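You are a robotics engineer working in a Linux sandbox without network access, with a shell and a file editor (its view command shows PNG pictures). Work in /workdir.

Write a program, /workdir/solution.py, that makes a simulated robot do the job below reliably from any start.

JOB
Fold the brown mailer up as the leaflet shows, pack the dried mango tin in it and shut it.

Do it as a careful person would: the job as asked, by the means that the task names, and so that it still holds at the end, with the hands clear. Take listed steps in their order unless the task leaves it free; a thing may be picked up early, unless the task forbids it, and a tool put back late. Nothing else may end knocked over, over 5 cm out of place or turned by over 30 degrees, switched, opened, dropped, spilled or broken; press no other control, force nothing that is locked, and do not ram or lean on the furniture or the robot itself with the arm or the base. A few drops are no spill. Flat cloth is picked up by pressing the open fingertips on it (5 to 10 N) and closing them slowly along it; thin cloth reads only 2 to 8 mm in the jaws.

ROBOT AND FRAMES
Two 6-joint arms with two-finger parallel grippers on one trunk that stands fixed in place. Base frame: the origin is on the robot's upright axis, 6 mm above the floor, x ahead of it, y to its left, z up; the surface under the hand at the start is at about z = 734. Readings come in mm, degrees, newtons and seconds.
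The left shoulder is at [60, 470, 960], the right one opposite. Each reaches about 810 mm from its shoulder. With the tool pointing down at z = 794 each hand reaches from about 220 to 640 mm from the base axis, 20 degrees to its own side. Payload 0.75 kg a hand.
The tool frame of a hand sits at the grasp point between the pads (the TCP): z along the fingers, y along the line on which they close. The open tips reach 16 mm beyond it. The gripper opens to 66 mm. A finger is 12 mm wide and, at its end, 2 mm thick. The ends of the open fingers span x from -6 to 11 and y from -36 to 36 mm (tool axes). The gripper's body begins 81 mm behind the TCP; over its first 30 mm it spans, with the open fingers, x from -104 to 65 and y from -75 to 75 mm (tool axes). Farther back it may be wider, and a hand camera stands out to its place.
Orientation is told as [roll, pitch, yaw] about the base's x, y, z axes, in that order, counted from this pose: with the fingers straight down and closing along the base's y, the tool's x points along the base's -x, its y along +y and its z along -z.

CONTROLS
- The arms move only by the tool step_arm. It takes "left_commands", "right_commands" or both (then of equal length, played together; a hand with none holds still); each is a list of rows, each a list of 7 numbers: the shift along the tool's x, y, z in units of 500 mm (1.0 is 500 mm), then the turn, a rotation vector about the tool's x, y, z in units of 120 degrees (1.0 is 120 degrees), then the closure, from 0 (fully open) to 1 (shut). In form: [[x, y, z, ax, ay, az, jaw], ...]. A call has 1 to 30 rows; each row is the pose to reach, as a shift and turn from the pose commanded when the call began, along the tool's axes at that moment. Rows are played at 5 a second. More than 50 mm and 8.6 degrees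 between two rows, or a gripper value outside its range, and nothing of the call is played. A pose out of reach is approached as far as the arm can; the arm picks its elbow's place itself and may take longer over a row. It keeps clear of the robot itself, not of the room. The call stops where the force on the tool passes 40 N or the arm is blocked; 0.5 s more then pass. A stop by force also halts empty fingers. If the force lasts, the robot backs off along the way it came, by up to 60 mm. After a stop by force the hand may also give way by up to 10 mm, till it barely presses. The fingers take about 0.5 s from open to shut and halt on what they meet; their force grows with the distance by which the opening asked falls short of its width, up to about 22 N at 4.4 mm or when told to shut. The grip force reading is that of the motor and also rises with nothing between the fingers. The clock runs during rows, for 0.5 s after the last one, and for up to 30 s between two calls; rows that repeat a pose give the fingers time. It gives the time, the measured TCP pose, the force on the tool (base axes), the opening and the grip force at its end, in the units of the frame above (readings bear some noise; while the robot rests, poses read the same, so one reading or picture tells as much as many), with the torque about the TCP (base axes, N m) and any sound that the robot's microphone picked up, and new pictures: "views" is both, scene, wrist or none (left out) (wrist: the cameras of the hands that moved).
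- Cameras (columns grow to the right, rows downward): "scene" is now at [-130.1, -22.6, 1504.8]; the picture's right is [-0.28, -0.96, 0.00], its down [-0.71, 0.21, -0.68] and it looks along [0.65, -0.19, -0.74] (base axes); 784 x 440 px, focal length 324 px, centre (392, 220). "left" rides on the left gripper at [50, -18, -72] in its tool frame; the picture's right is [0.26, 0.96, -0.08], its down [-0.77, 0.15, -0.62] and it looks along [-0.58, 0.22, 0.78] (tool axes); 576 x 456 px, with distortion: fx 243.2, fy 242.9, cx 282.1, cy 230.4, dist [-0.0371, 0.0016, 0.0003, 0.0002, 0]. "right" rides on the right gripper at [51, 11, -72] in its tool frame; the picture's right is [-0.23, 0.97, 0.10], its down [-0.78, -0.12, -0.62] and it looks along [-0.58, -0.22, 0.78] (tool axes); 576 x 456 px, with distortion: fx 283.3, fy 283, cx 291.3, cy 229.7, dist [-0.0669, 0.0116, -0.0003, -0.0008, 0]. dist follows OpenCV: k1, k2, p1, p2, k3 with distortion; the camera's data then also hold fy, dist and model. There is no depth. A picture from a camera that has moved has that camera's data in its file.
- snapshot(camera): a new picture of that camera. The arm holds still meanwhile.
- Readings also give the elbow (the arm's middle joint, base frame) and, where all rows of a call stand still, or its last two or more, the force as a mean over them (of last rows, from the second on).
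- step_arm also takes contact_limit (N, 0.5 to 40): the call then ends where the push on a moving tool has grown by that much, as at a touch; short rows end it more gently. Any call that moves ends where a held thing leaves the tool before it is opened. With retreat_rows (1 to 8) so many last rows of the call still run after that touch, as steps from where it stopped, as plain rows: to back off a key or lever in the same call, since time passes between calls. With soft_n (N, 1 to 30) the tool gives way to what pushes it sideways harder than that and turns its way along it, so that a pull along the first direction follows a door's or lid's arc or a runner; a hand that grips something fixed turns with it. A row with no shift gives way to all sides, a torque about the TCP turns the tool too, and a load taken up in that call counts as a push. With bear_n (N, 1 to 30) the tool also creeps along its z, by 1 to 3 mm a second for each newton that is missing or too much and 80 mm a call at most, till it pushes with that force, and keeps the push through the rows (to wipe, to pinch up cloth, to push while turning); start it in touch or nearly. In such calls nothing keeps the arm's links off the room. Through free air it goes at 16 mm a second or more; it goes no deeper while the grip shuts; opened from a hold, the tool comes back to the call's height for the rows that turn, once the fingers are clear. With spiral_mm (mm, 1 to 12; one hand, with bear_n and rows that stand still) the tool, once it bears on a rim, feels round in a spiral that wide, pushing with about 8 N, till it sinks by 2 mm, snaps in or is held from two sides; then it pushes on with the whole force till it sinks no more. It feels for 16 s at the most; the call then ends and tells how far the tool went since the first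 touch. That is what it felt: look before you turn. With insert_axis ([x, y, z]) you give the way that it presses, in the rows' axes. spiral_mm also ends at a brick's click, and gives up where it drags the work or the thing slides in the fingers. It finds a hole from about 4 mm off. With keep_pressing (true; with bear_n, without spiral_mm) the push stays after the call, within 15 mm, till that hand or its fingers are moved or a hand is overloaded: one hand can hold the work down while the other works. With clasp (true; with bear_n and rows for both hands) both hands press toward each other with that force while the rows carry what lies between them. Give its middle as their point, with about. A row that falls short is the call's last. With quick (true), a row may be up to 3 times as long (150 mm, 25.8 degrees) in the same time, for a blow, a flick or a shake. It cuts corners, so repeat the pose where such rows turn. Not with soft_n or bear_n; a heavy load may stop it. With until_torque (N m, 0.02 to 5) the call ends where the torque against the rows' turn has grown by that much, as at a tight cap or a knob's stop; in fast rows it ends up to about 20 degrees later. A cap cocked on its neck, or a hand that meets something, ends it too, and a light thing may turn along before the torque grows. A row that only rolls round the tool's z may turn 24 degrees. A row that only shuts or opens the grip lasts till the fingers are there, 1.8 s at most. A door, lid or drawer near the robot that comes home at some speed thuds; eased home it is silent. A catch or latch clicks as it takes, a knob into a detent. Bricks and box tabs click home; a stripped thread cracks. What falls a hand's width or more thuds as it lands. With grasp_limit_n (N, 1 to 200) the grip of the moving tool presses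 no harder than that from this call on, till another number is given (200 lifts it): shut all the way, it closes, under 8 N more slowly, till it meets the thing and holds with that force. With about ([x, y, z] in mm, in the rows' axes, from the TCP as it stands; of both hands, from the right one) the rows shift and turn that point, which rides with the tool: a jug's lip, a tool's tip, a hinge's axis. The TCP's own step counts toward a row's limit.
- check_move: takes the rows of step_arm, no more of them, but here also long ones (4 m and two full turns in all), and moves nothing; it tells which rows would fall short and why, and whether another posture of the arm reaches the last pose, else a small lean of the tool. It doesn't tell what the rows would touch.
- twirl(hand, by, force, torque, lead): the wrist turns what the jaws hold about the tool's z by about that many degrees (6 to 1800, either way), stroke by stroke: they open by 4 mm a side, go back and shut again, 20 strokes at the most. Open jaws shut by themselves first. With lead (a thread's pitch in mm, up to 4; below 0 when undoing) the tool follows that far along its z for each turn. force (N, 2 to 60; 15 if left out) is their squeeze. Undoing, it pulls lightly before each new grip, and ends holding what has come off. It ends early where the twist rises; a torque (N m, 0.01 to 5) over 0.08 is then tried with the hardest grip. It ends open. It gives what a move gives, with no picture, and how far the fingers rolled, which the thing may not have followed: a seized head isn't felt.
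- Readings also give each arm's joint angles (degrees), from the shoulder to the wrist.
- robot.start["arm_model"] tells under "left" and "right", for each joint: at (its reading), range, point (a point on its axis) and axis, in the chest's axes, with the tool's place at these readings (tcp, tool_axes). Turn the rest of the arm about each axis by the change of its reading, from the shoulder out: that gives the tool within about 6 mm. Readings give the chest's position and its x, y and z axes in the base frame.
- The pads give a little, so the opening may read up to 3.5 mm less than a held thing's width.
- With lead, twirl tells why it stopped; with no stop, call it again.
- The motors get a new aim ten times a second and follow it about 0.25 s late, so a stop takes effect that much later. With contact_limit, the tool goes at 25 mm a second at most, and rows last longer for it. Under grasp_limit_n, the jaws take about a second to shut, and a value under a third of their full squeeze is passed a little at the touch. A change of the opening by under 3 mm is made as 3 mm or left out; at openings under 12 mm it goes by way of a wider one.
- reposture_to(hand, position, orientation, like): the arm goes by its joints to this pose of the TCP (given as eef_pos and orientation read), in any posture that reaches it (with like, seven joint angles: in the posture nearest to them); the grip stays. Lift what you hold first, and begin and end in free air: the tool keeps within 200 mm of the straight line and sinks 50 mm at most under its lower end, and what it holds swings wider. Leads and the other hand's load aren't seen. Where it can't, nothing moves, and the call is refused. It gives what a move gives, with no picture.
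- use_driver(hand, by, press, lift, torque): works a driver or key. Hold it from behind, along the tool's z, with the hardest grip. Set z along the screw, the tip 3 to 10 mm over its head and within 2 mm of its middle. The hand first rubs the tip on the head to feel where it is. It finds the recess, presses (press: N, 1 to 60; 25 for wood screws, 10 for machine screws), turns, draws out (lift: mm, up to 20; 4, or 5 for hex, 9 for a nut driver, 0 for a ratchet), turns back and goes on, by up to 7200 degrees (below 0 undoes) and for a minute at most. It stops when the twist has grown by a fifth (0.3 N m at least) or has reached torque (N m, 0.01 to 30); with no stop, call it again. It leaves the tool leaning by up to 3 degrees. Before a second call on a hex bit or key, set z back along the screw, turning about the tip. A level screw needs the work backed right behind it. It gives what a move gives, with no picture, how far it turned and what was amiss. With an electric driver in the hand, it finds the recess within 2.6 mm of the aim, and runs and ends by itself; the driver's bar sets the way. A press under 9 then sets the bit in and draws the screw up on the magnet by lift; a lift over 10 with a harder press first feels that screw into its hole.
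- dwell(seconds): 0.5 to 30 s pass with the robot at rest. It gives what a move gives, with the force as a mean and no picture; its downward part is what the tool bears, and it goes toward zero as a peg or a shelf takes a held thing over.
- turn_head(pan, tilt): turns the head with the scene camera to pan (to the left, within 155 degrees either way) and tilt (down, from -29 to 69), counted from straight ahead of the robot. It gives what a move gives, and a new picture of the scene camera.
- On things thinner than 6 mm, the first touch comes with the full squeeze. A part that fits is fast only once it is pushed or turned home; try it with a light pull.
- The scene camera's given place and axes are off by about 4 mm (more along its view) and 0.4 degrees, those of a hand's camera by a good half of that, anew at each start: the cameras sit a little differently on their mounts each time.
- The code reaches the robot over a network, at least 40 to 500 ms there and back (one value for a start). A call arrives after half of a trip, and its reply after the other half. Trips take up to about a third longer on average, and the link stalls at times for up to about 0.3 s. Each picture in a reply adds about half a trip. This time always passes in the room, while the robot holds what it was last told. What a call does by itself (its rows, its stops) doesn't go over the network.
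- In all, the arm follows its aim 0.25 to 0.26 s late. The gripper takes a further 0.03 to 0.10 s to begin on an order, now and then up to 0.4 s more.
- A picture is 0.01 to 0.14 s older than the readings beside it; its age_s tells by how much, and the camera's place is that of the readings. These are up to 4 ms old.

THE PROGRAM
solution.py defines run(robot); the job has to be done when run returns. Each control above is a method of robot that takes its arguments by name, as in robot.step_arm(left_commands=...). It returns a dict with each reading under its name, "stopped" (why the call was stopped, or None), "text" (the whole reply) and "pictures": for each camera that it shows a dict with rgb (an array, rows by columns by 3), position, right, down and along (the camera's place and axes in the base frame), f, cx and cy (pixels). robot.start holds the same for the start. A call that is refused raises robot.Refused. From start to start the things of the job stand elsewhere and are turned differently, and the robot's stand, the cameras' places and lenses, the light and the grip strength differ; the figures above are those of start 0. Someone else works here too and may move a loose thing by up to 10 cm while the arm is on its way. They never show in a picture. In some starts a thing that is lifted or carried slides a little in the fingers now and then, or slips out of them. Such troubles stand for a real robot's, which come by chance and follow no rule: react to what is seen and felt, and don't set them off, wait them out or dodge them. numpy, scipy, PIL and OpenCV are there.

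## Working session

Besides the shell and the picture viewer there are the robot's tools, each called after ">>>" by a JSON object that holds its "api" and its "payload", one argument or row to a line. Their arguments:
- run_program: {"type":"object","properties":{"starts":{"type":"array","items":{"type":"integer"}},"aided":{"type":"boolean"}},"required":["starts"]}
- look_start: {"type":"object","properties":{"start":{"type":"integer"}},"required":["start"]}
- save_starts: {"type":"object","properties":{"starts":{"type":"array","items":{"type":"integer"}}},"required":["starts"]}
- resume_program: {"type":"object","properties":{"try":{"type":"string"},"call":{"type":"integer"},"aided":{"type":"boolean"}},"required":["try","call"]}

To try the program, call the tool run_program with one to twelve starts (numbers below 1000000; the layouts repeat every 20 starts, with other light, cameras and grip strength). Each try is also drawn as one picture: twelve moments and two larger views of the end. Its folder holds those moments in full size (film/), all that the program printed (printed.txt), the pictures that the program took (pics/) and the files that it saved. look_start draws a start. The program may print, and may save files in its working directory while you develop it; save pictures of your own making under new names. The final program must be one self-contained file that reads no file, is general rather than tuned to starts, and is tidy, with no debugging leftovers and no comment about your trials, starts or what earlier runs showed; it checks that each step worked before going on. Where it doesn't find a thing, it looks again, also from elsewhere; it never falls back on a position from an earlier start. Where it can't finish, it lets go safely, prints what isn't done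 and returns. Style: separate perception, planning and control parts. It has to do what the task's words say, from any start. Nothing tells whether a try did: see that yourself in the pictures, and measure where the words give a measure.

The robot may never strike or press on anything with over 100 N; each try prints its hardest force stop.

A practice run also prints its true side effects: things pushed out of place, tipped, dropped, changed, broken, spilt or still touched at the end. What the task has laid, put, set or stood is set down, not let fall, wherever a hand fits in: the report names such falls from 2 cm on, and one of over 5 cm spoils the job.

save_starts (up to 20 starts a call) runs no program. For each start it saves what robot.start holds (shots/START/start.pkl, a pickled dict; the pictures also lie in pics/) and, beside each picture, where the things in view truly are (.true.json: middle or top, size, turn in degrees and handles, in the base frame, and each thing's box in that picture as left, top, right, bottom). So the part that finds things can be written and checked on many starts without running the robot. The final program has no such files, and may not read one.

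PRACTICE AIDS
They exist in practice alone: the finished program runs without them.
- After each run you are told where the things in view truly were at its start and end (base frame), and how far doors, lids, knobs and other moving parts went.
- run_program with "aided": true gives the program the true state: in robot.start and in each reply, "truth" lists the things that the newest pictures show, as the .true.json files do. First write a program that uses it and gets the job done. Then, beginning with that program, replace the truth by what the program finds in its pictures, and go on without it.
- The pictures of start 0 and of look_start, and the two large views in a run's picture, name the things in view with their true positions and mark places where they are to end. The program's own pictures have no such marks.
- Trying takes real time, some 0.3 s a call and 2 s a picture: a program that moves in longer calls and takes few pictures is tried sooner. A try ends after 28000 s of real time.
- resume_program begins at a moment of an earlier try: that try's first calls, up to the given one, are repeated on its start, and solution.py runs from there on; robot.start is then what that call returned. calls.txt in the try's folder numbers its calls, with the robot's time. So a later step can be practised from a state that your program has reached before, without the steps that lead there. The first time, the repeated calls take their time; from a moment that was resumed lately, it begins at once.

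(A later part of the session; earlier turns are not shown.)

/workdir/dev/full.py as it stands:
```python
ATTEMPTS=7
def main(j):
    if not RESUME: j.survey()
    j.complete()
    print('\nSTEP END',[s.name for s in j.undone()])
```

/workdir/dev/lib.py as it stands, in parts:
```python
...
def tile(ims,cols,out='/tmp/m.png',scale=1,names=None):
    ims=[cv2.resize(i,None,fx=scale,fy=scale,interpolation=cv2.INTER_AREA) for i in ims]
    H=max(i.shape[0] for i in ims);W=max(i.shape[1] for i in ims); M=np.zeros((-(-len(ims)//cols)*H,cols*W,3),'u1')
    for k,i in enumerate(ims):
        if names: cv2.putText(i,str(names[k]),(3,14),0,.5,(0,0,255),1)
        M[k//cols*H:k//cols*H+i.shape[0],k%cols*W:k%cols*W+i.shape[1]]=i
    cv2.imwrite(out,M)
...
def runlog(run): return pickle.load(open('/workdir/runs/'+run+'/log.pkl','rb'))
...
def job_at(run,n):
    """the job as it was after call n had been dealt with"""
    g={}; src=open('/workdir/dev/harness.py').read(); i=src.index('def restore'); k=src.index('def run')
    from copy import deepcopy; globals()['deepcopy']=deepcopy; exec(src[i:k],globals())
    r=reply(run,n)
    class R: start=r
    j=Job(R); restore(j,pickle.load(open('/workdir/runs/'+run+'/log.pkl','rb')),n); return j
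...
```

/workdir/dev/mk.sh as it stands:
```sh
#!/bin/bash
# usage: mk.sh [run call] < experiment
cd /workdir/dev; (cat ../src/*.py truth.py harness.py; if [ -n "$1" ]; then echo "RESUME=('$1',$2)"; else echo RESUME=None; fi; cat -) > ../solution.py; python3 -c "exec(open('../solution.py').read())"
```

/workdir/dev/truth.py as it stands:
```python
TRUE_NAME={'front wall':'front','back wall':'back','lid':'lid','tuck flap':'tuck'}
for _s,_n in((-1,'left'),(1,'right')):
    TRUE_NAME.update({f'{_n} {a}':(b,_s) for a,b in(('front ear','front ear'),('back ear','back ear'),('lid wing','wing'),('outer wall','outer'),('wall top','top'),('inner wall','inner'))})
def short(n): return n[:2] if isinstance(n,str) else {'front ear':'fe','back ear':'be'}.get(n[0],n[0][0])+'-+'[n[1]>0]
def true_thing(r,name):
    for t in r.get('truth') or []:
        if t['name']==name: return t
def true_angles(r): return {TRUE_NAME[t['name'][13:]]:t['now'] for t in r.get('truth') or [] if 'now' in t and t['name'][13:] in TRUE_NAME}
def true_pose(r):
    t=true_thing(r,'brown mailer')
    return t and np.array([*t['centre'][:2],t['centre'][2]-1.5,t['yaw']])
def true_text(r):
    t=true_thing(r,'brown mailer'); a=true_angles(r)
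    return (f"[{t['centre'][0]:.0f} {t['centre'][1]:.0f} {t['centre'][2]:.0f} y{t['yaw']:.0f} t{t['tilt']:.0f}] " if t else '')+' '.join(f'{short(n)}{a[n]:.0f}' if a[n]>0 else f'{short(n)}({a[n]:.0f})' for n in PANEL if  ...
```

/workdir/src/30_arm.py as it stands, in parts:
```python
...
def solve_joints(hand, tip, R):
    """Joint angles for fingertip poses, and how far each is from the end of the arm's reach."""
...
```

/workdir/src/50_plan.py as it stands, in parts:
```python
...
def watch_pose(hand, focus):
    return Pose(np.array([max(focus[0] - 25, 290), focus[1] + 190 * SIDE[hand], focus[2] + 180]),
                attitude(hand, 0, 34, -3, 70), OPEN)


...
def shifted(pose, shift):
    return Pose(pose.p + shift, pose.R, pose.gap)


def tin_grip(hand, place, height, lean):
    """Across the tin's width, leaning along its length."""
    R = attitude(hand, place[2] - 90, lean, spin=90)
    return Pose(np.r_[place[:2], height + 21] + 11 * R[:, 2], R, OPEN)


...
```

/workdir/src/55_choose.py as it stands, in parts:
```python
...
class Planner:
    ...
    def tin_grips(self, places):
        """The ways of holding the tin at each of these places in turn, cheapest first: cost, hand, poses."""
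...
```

View /workdir/runs/112_start128/film.png

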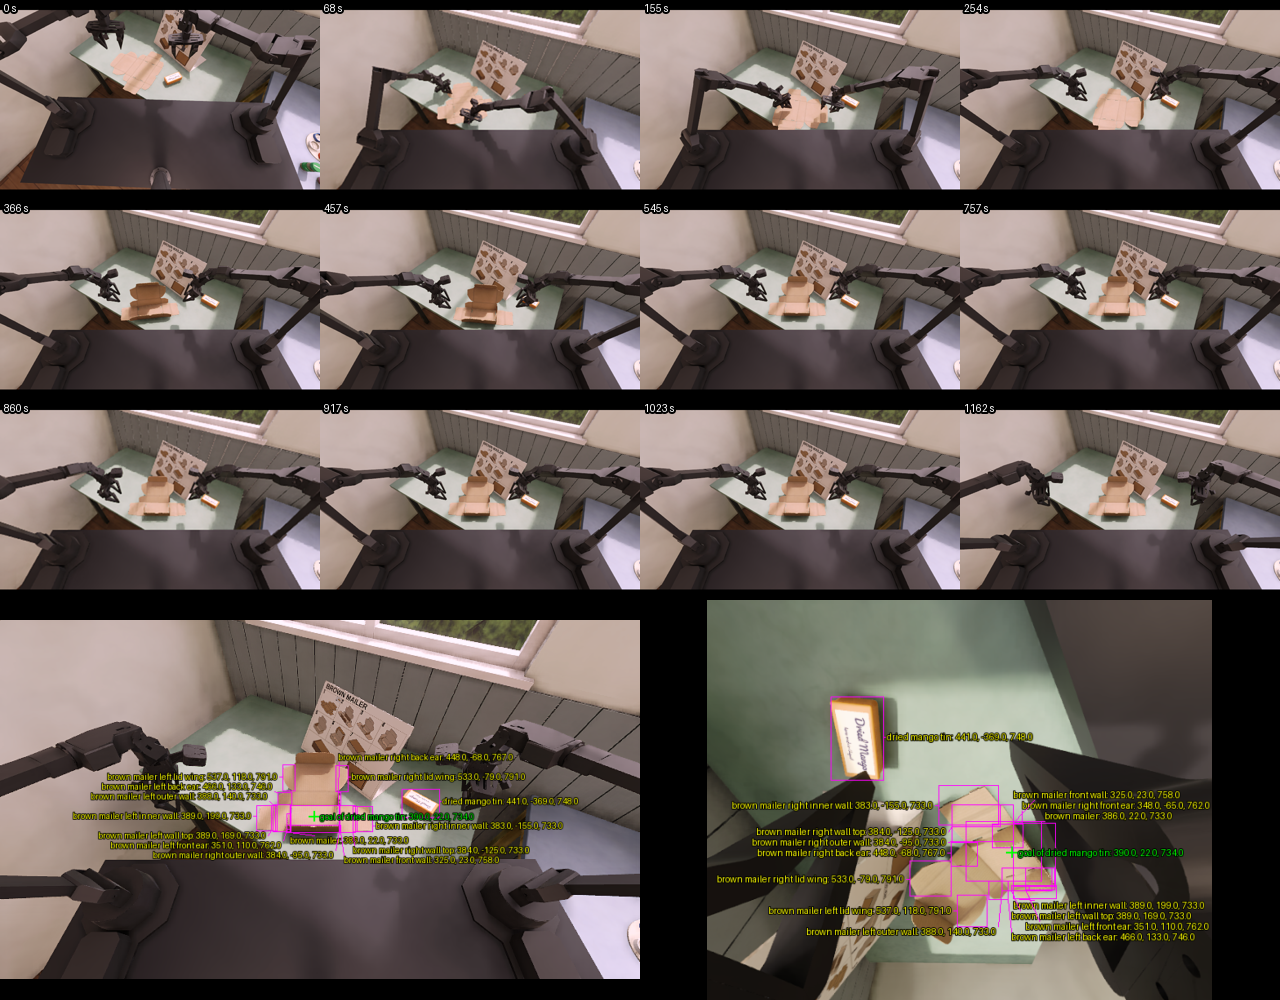

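```bash
cd /workdir && awk '$2>330 && $2<600' runs/112_start128/calls.txt | awk '{printf "%s:%s ",$1,$2}'; echo; ls runs/112_start128/pics | grep scene.png | tr '\n' ' '; cat dev/show.py; cat runs/112_start128/pics/$(ls runs/112_start128/pics | grep scene.json | sed -n 20p)
```

```text
106:347.1 107:347.9 108:351.6 109:358.3 110:360.3 111:361.6 112:363.9 113:364.8 114:365.6 115:371.0 116:376.1 117:377.0 118:378.9 119:380.7 120:387.4 121:390.7 122:392.6 123:394.9 124:399.6 125:400.4 126:406.0 127:408.3 128:409.2 129:413.1 130:417.5 131:418.8 132:421.5 133:422.4 134:427.1 135:431.9 136:432.7 137:434.6 138:436.4 139:443.1 140:446.4 141:448.3 142:450.3 143:455.2 144:456.1 145:456.9 146:461.8 147:462.6 148:466.4 149:470.8 150:472.1 151:474.4 152:475.2 153:480.5 154:485.0 155:485.9 156:487.8 157:489.6 158:496.4 159:499.6 160:501.5 161:503.8 162:508.8 163:509.7 164:515.8 165:520.1 166:521.0 167:522.9 168:524.7 169:531.5 170:534.9 171:536.8 172:539.0 173:544.1 174:544.9 175:580.4 176:583.1 177:585.3 178:592.3 179:594.3 180:595.4 181:596.2 
000_scene.png 002_scene.png 003_scene.png 006_scene.png 008_scene.png 021_scene.png 024_scene.png 032_scene.png 034_scene.png 042_scene.png 044_scene.png 051_scene.png 053_scene.png 060_scene.png 062_scene.png 069_scene.png 071_scene.png 078_scene.png 081_scene.png 088_scene.png 092_scene.png 095_scene.png 103_scene.png 107_scene.png 120_scene.png 127_scene.png 130_scene.png 137_scene.png 140_scene.png 149_scene.png 152_scene.png 157_scene.png 160_scene.png 170_scene.png 172_scene.png 177_scene.png 180_scene.png 188_scene.png 191_scene.png 199_scene.png 207_scene.png 216_scene.png 225_scene.png 234_scene.png 243_scene.png 251_scene.png 259_scene.png 268_scene.png 276_scene.png 284_scene.png 291_scene.png exec(open('/workdir/dev/lib.py').read())
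run=sys.argv[1]; ims=[]
for n in map(int,sys.argv[2:]):
    r=reply(run,n)
    for c in ('scene','left','right'):
        im=r['pictures'][c]['rgb'][...,::-1].copy()
        ims.append(im[:,104:680].copy() if c=='scene' else im[::-1,::-1].copy())
tile(ims,3,scale=.8)
{"position": [-131.4, -0.2, 1498.5], "right": [-0.0006, -1.0, -0.0001], "down": [-0.7879, 0.0005, -0.6158], "along": [0.6158, -0.0003, -0.7879], "f": 307.9, "cx": 392.0, "cy": 220.0, "age_s": 0.039}
```

```bash
cd /workdir && cat dev/lib.py; cat > dev/pics.py <<'E'
# pics.py run scene-picture-numbers...: scene + the wrist pictures next to it (clean runs)
exec(open('/workdir/dev/lib.py').read())
import glob,os
d=glob.glob('/workdir/runs/'+sys.argv[1]+'*')[0]+'/pics/'; ims=[]
for n in map(int,sys.argv[2:]):
    for c in ('scene','left','right'):
        f=d+f'{n:03d}_{c}.png'
        im=cv2.imread(f) if os.path.exists(f) else np.zeros((456,576,3),np.uint8)
        ims.append(cv2.resize(im[40:300,220:564],None,fx=1.67,fy=1.67,interpolation=cv2.INTER_CUBIC) if c=='scene' else im[::-1,::-1].copy())
tile(ims,3,scale=.8)
E
python3 dev/pics.py 112_start128 180 188 191 199
```

```text
# loads the sources for offline work
import glob,pickle,json,sys,os,time
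for _f in sorted(glob.glob('/workdir/src/*.py')): exec(compile(open(_f).read(),_f,'exec'))
np.set_printoptions(suppress=True,precision=2,linewidth=200)
exec(open('/workdir/dev/truth.py').read())
def overlay(view,mailer,scale=1):
    im=np.clip(view.rgb[...,::-1]*230/view.white,0,255).astype('u1').copy(); e=Edges(view,mailer)
    im=cv2.resize(im,None,fx=scale,fy=scale,interpolation=cv2.INTER_CUBIC)
    for p,r in zip(e.pixels,e.rim): cv2.circle(im,tuple(np.round((p+.5)*scale-.5).astype(int)),1,(255,0,0) if r else (0,0,255),-1)
    return im if view.name=='scene' else im[::-1,::-1].copy()
def tile(ims,cols,out='/tmp/m.png',scale=1,names=None):
    ims=[cv2.resize(i,None,fx=scale,fy=scale,interpolation=cv2.INTER_AREA) for i in ims]
    H=max(i.shape[0] for i in ims);W=max(i.shape[1] for i in ims); M=np.zeros((-(-len(ims)//cols)*H,cols*W,3),'u1')
    for k,i in enumerate(ims):
        if names: cv2.putText(i,str(names[k]),(3,14),0,.5,(0,0,255),1)
        M[k//cols*H:k//cols*H+i.shape[0],k%cols*W:k%cols*W+i.shape[1]]=i
    cv2.imwrite(out,M)
def shot(i):
    s=pickle.load(open(f'/workdir/shots/{i}/start.pkl','rb')); t=json.load(open(f'/workdir/shots/{i}/pics/000_scene.true.json'))
    s['truth']=t if isinstance(t,list) else t['things']; return s
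def loadpic(f):
    p=json.load(open(f[:-4]+'.json')); p={k:(np.array(v) if isinstance(v,list) else v) for k,v in p.items()}
    p['rgb']=cv2.imread(f)[...,::-1].copy(); return p
@lru_cache(4)
def runlog(run): return pickle.load(open('/workdir/runs/'+run+'/log.pkl','rb'))
def reply(run,n):
    d='/workdir/runs/'+run; L=runlog(run); r=dict(L[n]); r['pictures']={c:loadpic(sorted(glob.glob(f'{d}/pics/*_{c}.png'),key=lambda f:int(os.path.basename(f).split('_')[0]))[-sum(c in L[k]['pics'] for k in L if k>=n)]) for c in r['pics']}; return r
def job_at(run,n):
    """the job as it was after call n had been dealt with"""
    g={}; src=open('/workdir/dev/harness.py').read(); i=src.index('def restore'); k=src.index('def run')
    from copy import deepcopy; globals()['deepcopy']=deepcopy; exec(src[i:k],globals())
    r=reply(run,n)
    class R: start=r
    j=Job(R); restore(j,pickle.load(open('/workdir/runs/'+run+'/log.pkl','rb')),n); return j
exec(open('/workdir/dev/truth.py').read())
def clearance(hand,pose,mailer,skip=()):
    """nearest card to fingers and to body; pose in the mailer's frame"""
    own=mailer.unplaced(); k=np.r_[FACE_PANEL,EDGE_PANEL]; pts=own.locate(k,np.vstack([FACE_POINT,EDGE_POINT]))
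    keep=~np.isin(k,[PANEL[n] for n in skip])&(pts[:,2]>6); k=k[keep]; q=(pts[keep]-pose.p)@pose.R; B=hand_boxes(hand,round(pose.gap)); out=''
    for name,b in (('fing',B[:8]),('body',B[8:])):
        d=box_distance(q,b); i=d.argmin(); out+=f' {name} {d[i]:.0f} {short(list(PANEL)[k[i]])}'
    return out
def topdown(j,r,states=(),step=2.):
    v=View('scene',r,j.belief); h=j.belief.x[2]; xs,ys=np.arange(900,100,-step),np.arange(600,-600,-step)
    P=grid(xs,ys,[h]).reshape(len(xs),len(ys),3); im=np.clip(sample(np.float32(v.rgb),v.project(P))[...,::-1]*230/v.white,0,255).astype('u1').copy()
    S=j.belief.site; im[abs(S.inland(P))<1.5]=(0,0,255); im[abs(S.from_leaflet(P,h)-1)<1.2]=(255,0,255)
    for k,st in enumerate(states):
        for p in st.locate(EDGE_PANEL,EDGE_POINT): cv2.circle(im,(int((600-p[1])/step),int((900-p[0])/step)),1,[(255,0,0),(0,140,0),(0,200,255)][k%3],-1)
    return im
```

View /tmp/m.png

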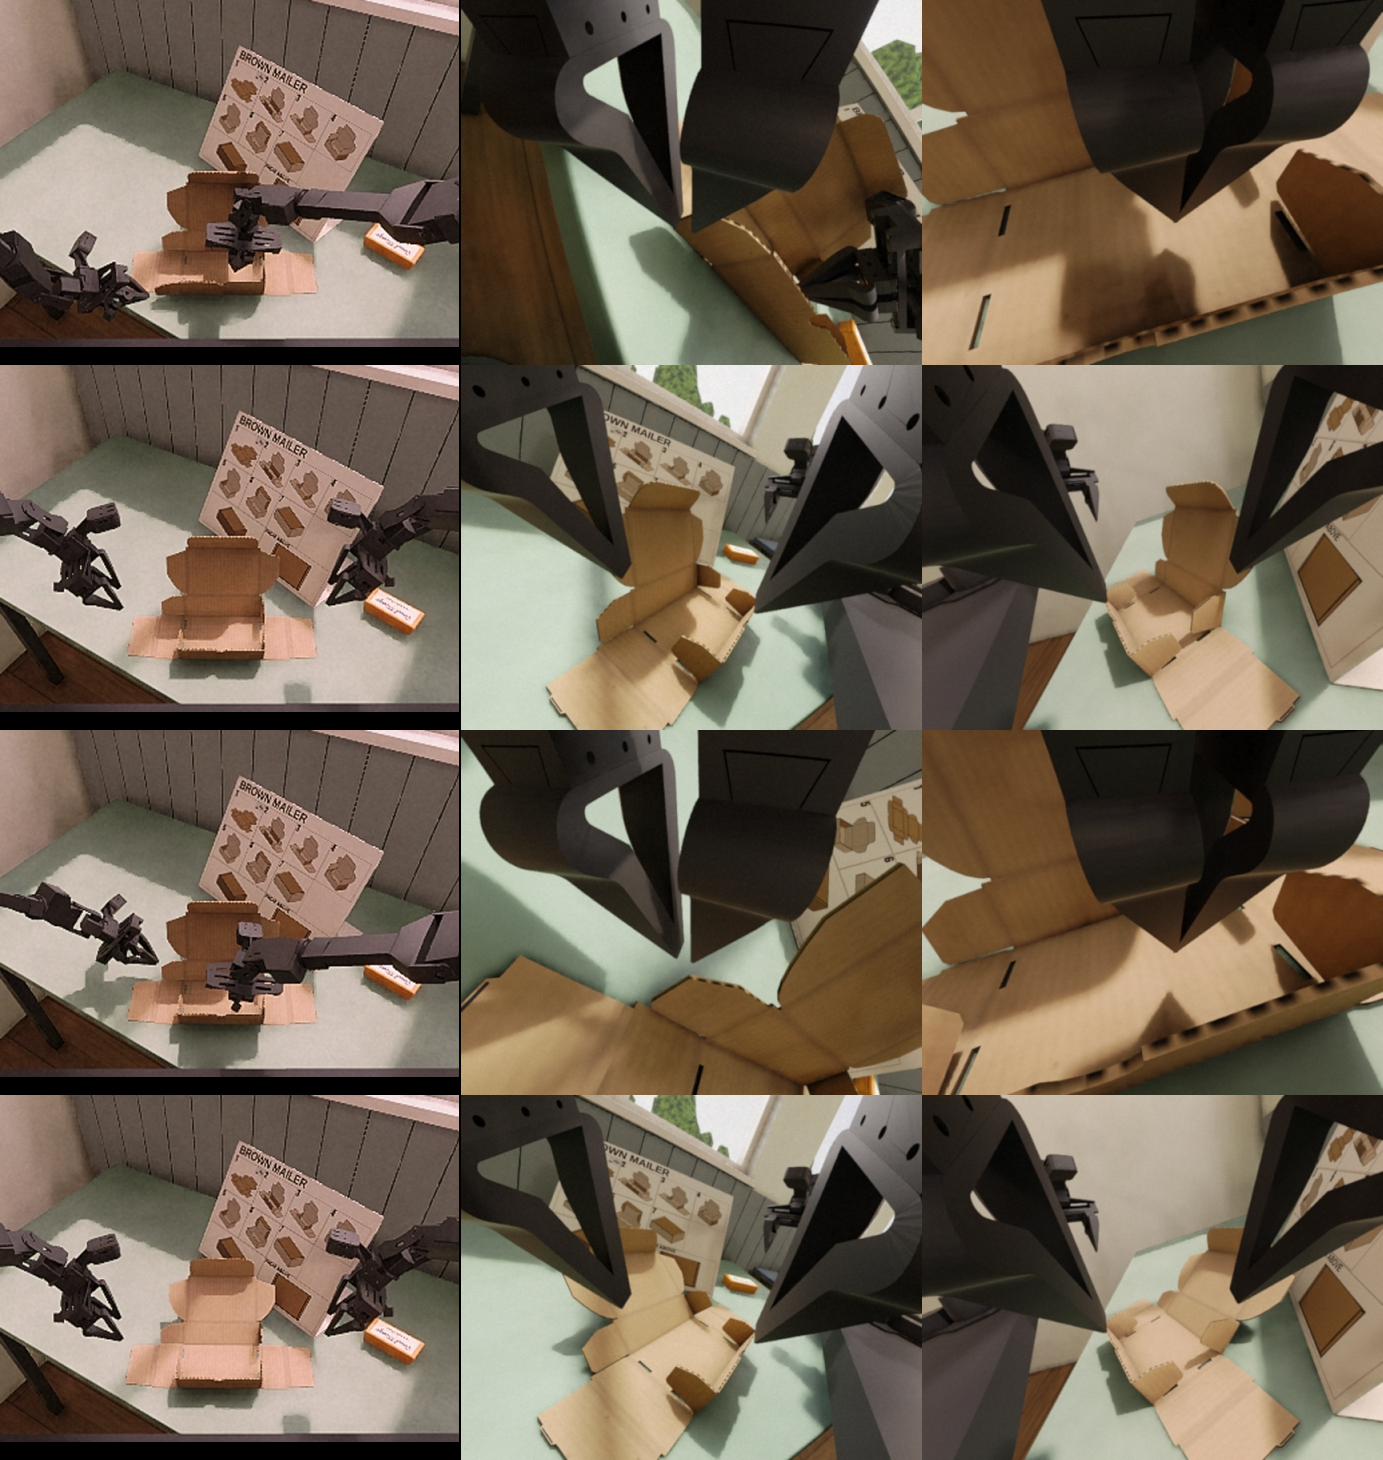

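View /workdir/runs/112_start126/film.png

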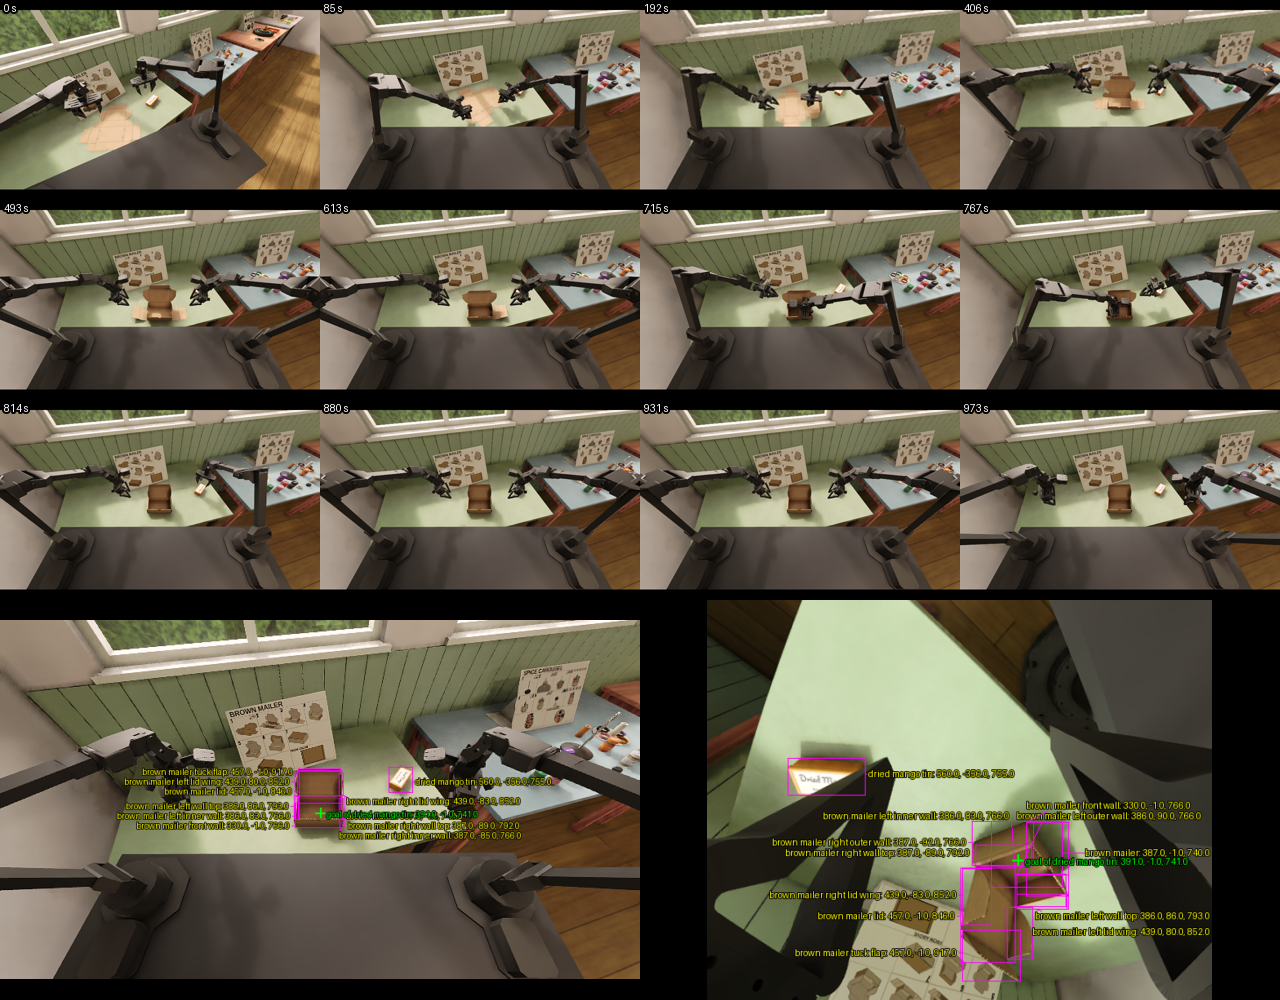

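```bash
cd /workdir && tail -n 75 runs/112_start126/calls.txt | awk '{printf "%s:%s ",$1,$2}'; echo; ls runs/112_start126/pics | grep scene.png | tail -30| tr '\n' ' ' | sed 's/_scene.png//g'; echo; ls runs/112_start124/pics | grep scene.png | tr '\n' ' ' | sed 's/_scene.png//g'
```

```text
231:775.8 232:778.4 233:780.0 234:782.5 235:786.3 236:787.2 237:793.0 238:793.9 239:797.9 240:802.4 241:803.7 242:806.1 243:807.1 244:813.2 245:814.2 246:818.5 247:824.2 248:825.1 249:830.5 250:833.1 251:836.2 252:837.2 253:838.1 254:841.6 255:845.9 256:848.5 257:852.1 258:853.1 259:854.1 260:859.4 261:861.9 262:865.0 263:865.9 264:866.8 265:872.1 266:874.7 267:878.0 268:879.0 269:880.0 270:885.3 271:887.9 272:890.9 273:891.8 274:892.8 275:898.0 276:900.5 277:903.6 278:904.5 279:905.4 280:910.7 281:913.2 282:916.2 283:917.2 284:918.1 285:923.4 286:926.0 287:929.0 288:930.0 289:930.9 290:936.2 291:938.7 292:941.8 293:942.7 294:943.7 295:949.0 296:951.5 297:954.6 298:955.5 299:956.4 300:961.7 301:964.3 302:967.3 303:968.2 304:969.2 305:972.5 
199 202 211 213 215 219 227 229 233 236 240 247 250 254 261 263 268 270 273 278 284 289 294 299 304 309 314 319 324 329 
000 002 003 006 020 023 031 034 042 044 052 054 061 065 068 076 080 094 100 103 109 112 121 124 133 136 145 148 157 160 169 171 173 177 186 188 190 194 198 200 202 206 214 216 218 222 230 232 237 239 241 245 252 254 256 260 268 270 272 276 286 288 293 295 297 301 308 310 312 316 326 328 333 335 337 341 348 350 354 357 366 368 370 374 381 383 387 390 394 401 404 408 415 417 423 428 429 431 434 437 442 
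```

```bash
cd /workdir && ls -d runs/*start6 runs/*start26 runs/*start8 runs/*start28 2>/dev/null | tr '\n' ' '; cat > /tmp/a.py <<'E'
exec(open('/workdir/dev/lib.py').read())
run=sorted(d for d in glob.glob('/workdir/runs/*_start6') if os.path.exists(d+'/log.pkl'))[-1].split('/')[-1]
L=runlog(run); n=[k for k in L if 'state' in L[k] and L[k]['pics']][3]
j=job_at(run,n); print(run,n,j.belief.x[2],j.belief.site.leaflet)
j.belief.x[2]=738.5
tin=np.array([560,-356,143.]); box=np.array([387,-1,-90.])
for way in (0,180):
    c,hand,flip,lean=j.plan.tin_grips([tin,box+way*Z]); print(c,hand,flip,lean)
    for pl in (tin,box+way*Z):
      for up in (0,60):
        g=shifted(tin_grip(hand,pl+flip*Z,738.5,lean),up*Z); print('  ',solve_joints(hand,g.p,g.R))
w=watch_pose('right',np.array([387,0,738.])); print(solve_joints('right',w.p,w.R))
E
python3 /tmp/a.py; python3 dev/pics.py 112_start126 263 270 278
```

```text
runs/025_start8 runs/071_start6 runs/078_start6 runs/087_start8 runs/088_start8 runs/094_start6 runs/094_start8 runs/095_start6 runs/095_start8 runs/101_start6 runs/102_start28 runs/102_start8 101_start6 41 742.3517524216787 [635.  105.   23.5]
1.6519071470982638 right 180 0
   (array([12.56, 46.7 , 74.92,  0.  , 58.38, 49.56]), np.float64(90.9859294051447))
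   (array([12.56, 40.78, 73.46,  0.  , 65.76, 49.56]), np.float64(86.94704690271737))
   (array([ 55.32,  59.86,  48.39,   0.  ,  71.75, -34.68]), np.float64(31.442772210314274))
   (array([ 55.32,  55.  ,  46.17,   0.  ,  78.83, -34.68]), np.float64(27.81972163728244))
4.32873323998399 right 0 0
   (array([  13.14,   45.93,   76.48,    0.  ,   57.59, -129.86]), np.float64(95.37058867835322))
   (array([  13.14,   39.94,   75.04,    0.  ,   65.02, -129.86]), np.float64(91.29729458275551))
   (array([ 55.32,  59.86,  48.39,   0.  ,  71.75, -34.68]), np.float64(31.442772210314274))
   (array([ 55.32,  55.  ,  46.17,   0.  ,  78.83, -34.68]), np.float64(27.81972163728244))
(array([ 27.26,   6.78, 113.66,  40.57,  53.14, -66.85]), np.float64(226.02814762901102))
```

View /tmp/m.png

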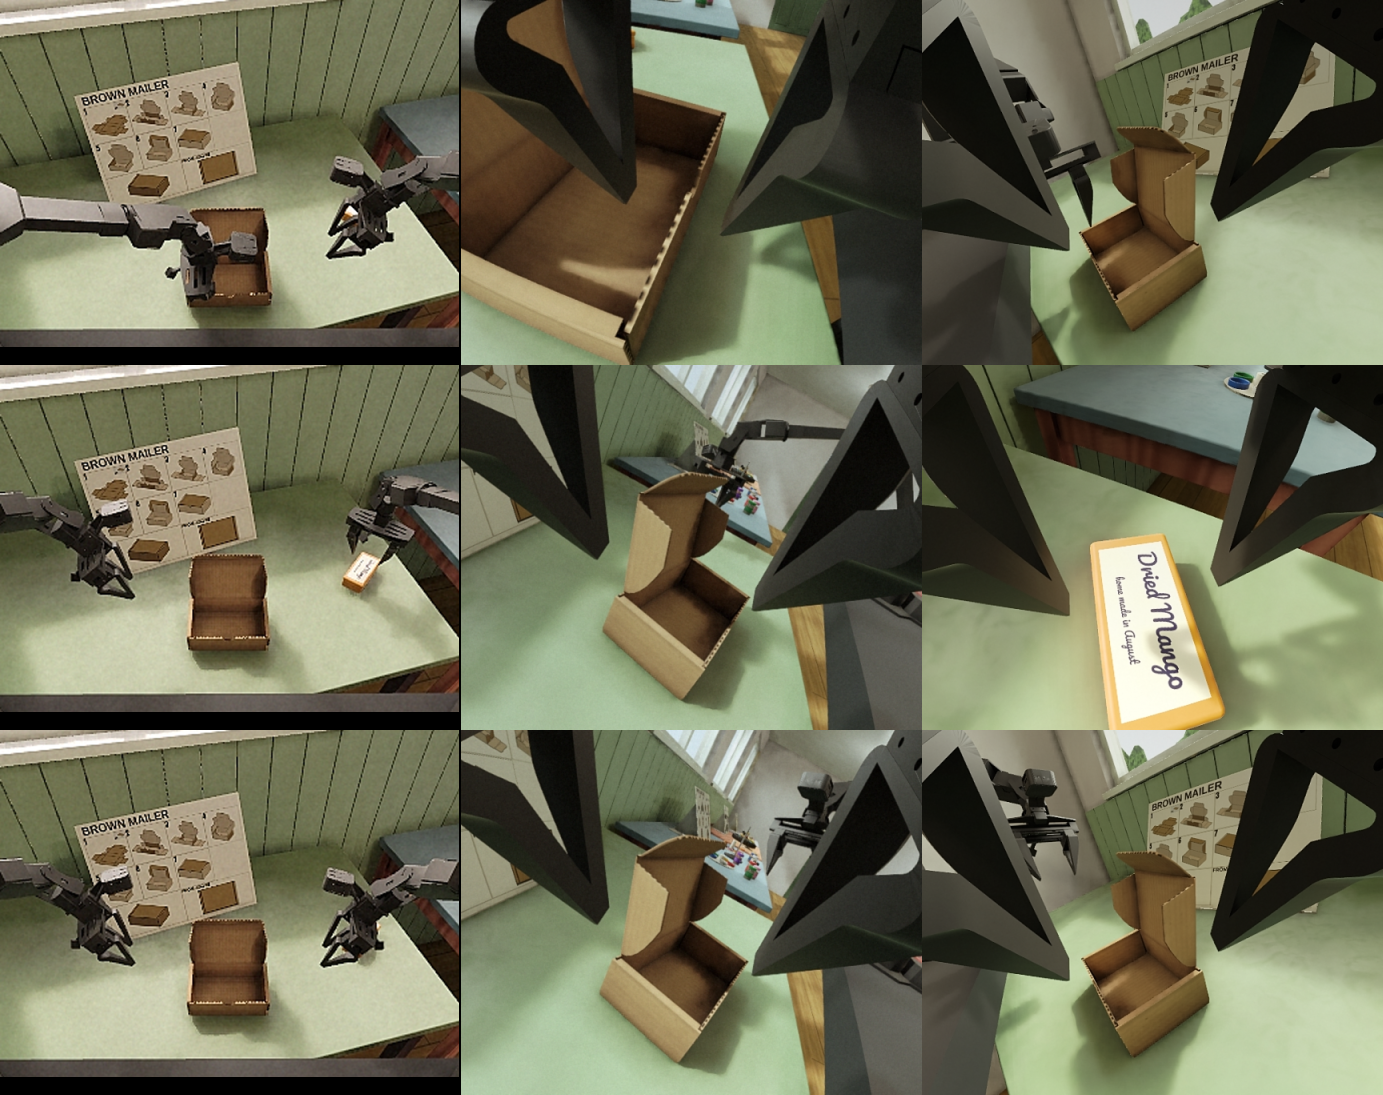

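```bash
cd /workdir && cp solution.py backup/clean_112.py && cat > solution.py <<'E'
def run(robot):
    print(robot.start['text'])
E
```

```text
(no output)
```

>>> {"api": "resume_program", "payload": {
  "try": "112_start126",
  "call": 255
}}

```text
start 126: the program ran to its end; ended at 846 s after 0 calls; force stops 0; side effects: none; picture: runs/113_start126/film.png
truly, at the start (base frame, mm): brown mailer middle [338.0, 115.0, 740.0], turned -112.0 degrees; dried mango tin middle [489.0, -259.0, 755.0], turned 120.0 degrees; brown mailer inside top [341.0, 113.0, 741.0], turned -112.0 degrees; brown mailer front wall middle [261.0, 145.0, 740.0], turned to 0.0 degrees (shut 90.0, open 0.0); brown mailer back wall middle [415.0, 84.0, 740.0], turned to -0.0 degrees (shut 90.0, open 0.0); brown mailer left outer wall middle [381.0, 224.0, 740.0], turned to -0.0 degrees (shut 90.0, open 0.0); brown mailer left front ear middle [303.0, 249.0, 740.0], turned to -0.0 degrees (shut 90.0, open 0.0); brown mailer right outer wall middle [294.0, 6.0, 740.0], turned to -0.0 degrees (shut 90.0, open 0.0); brown mailer right back ear middle [372.0, -20.0, 740.0], turned to 0.0 degrees (shut 90.0, open 0.0); brown mailer left wall top middle [392.0, 252.0, 740.0], turned to 0.0 degrees (shut 90.0, open 0.0); brown mailer left back ear middle [455.0, 189.0, 740.0], turned to 0.0 degrees (shut 90.0, open 0.0); brown mailer right lid wing middle [455.0, -38.0, 740.0], turned to 0.0 degrees (shut 90.0, open 0.0); brown mailer right front ear middle [220.0, 40.0, 740.0], turned to -0.0 degrees (shut 90.0, open 0.0); brown mailer right inner wall middle [273.0, -50.0, 740.0], turned to 0.0 degrees (shut 90.0, open 0.0); brown mailer right wall top middle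 [284.0, -22.0, 740.0], turned to 0.0 degrees (shut 90.0, open 0.0); brown mailer left inner wall middle [402.0, 279.0, 740.0], turned to 0.0 degrees (shut 90.0, open 0.0)
truly, at the end (base frame, mm): brown mailer middle [387.0, -1.0, 740.0], turned -90.0 degrees; dried mango tin middle [560.0, -356.0, 755.0], turned 143.0 degrees; brown mailer inside top [391.0, -1.0, 741.0], turned -90.0 degrees; brown mailer front wall middle [330.0, -1.0, 766.0], turned to 90.1 degrees (shut 90.0, open 0.0); brown mailer right wall top middle [387.0, -89.0, 792.0], turned to 92.9 degrees (shut 90.0, open 0.0); brown mailer right inner wall middle [387.0, -85.0, 766.0], turned to 86.4 degrees (shut 90.0, open 0.0); brown mailer right outer wall middle [387.0, -92.0, 766.0], turned to 89.5 degrees (shut 90.0, open 0.0); brown mailer left front ear middle [355.0, 86.0, 765.0], turned to 89.5 degrees (shut 90.0, open 0.0); brown mailer right back ear middle [419.0, -89.0, 765.0], turned to 89.5 degrees (shut 90.0, open 0.0); brown mailer right lid wing middle [439.0, -83.0, 852.0], turned to 84.0 degrees (shut 90.0, open 0.0); brown mailer left wall top middle [386.0, 86.0, 793.0], turned to 91.4 degrees (shut 90.0, open 0.0); brown mailer left inner wall middle [386.0, 83.0, 766.0], turned to 87.9 degrees (shut 90.0, open 0.0); brown mailer left outer wall middle [386.0, 90.0, 766.0], turned to 89.5 degrees (shut 90.0, open 0.0); brown mailer back wall middle [443.0, -1.0, 766.0], turned to 89.3 degrees (shut 90.0, open 0.0); brown mailer lid middle [457.0, -1.0, 846.0], turned to -13.7 degrees (shut 90.0, open 0.0); brown mailer tuck flap middle [457.0, -1.0, 917.0], turned to 51.4 degrees (shut 90.0, open 0.0)
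truly, parts that move: brown mailer front wall turns from 90 (shut) to 0 (open) degrees: 0 at the start, 0 to 149.6 on the way, 90.1 at the end; brown mailer back wall turns from 90 (shut) to 0 (open) degrees: -0 at the start, -0 to 144.9 on the way, 89.3 at the end; brown mailer left outer wall turns from 90 (shut) to 0 (open) degrees: -0 at the start, -0 to 90.5 on the way, 89.5 at the end; brown mailer left front ear turns from 90 (shut) to 0 (open) degrees: -0 at the start, -29.4 to 172 on the way, 89.5 at the end; brown mailer right outer wall turns from 90 (shut) to 0 (open) degrees: -0 at the start, -0 to 90.5 on the way, 89.5 at the end; brown mailer right back ear turns from 90 (shut) to 0 (open) degrees: 0 at the start, -18.3 to 163 on the way, 89.5 at the end; brown mailer left wall top turns from 90 (shut) to 0 (open) degrees: 0 at the start, 0 to 94.2 on the way, 91.4 at the end; brown mailer left back ear turns from 90 (shut) to 0 (open) degrees: 0 at the start, -18.3 to 166.9 on the way, 89.5 at the end
time: 845.9
left_eef_pos: [165.7, -77.1, 852.0]
left_orientation: [-1.0, 0.2, -77.9]
left_wrist_force: [-0.8, 3.9, 11.4]
left_torque: [0.19, 0.37, -0.12]
left_width: 66.0
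left_grasp_force: 0.1
left_joint angles: [78.7, 48.6, 0.0, 53.2, 1.0, 78.4, 0.5]
left_elbow: [112.0, 211.1, 1114.0]
left hand out of reach, approached as far as the arm can: row 16 (row 16: the arm would meet the robot's body; short by 25.0 mm and 0.0 degrees)
right_eef_pos: [270.6, -368.0, 996.3]
right_orientation: [-1.3, -0.6, 69.9]
right_wrist_force: [3.6, 2.0, 0.0]
right_torque: [0.15, -0.13, 0.0]
right_width: 66.0
right_grasp_force: 0.0
right_joint angles: [26.3, -23.2, 0.0, 125.4, -0.5, 76.5, -43.5]
right_elbow: [3.1, -498.0, 1259.1]
left joints allow a turn about the tool's z of: [30.0, -40.0]
chest position: [0.1, -0.0, 960.0]
chest axes: [[1.0, 0.0, 0.0], [0.0, 1.0, 0.0], [0.0, 0.0, 1.0]]
head pan, tilt: [0.0, 52.0]
```

```bash
cd /workdir && sed -i 's/^ATTEMPTS=7/ATTEMPTS=4/' dev/full.py && dev/mk.sh < dev/full.py && python3 dev/pics.py 112_start124 190 194 198 200 
```

```text
(no output)
```

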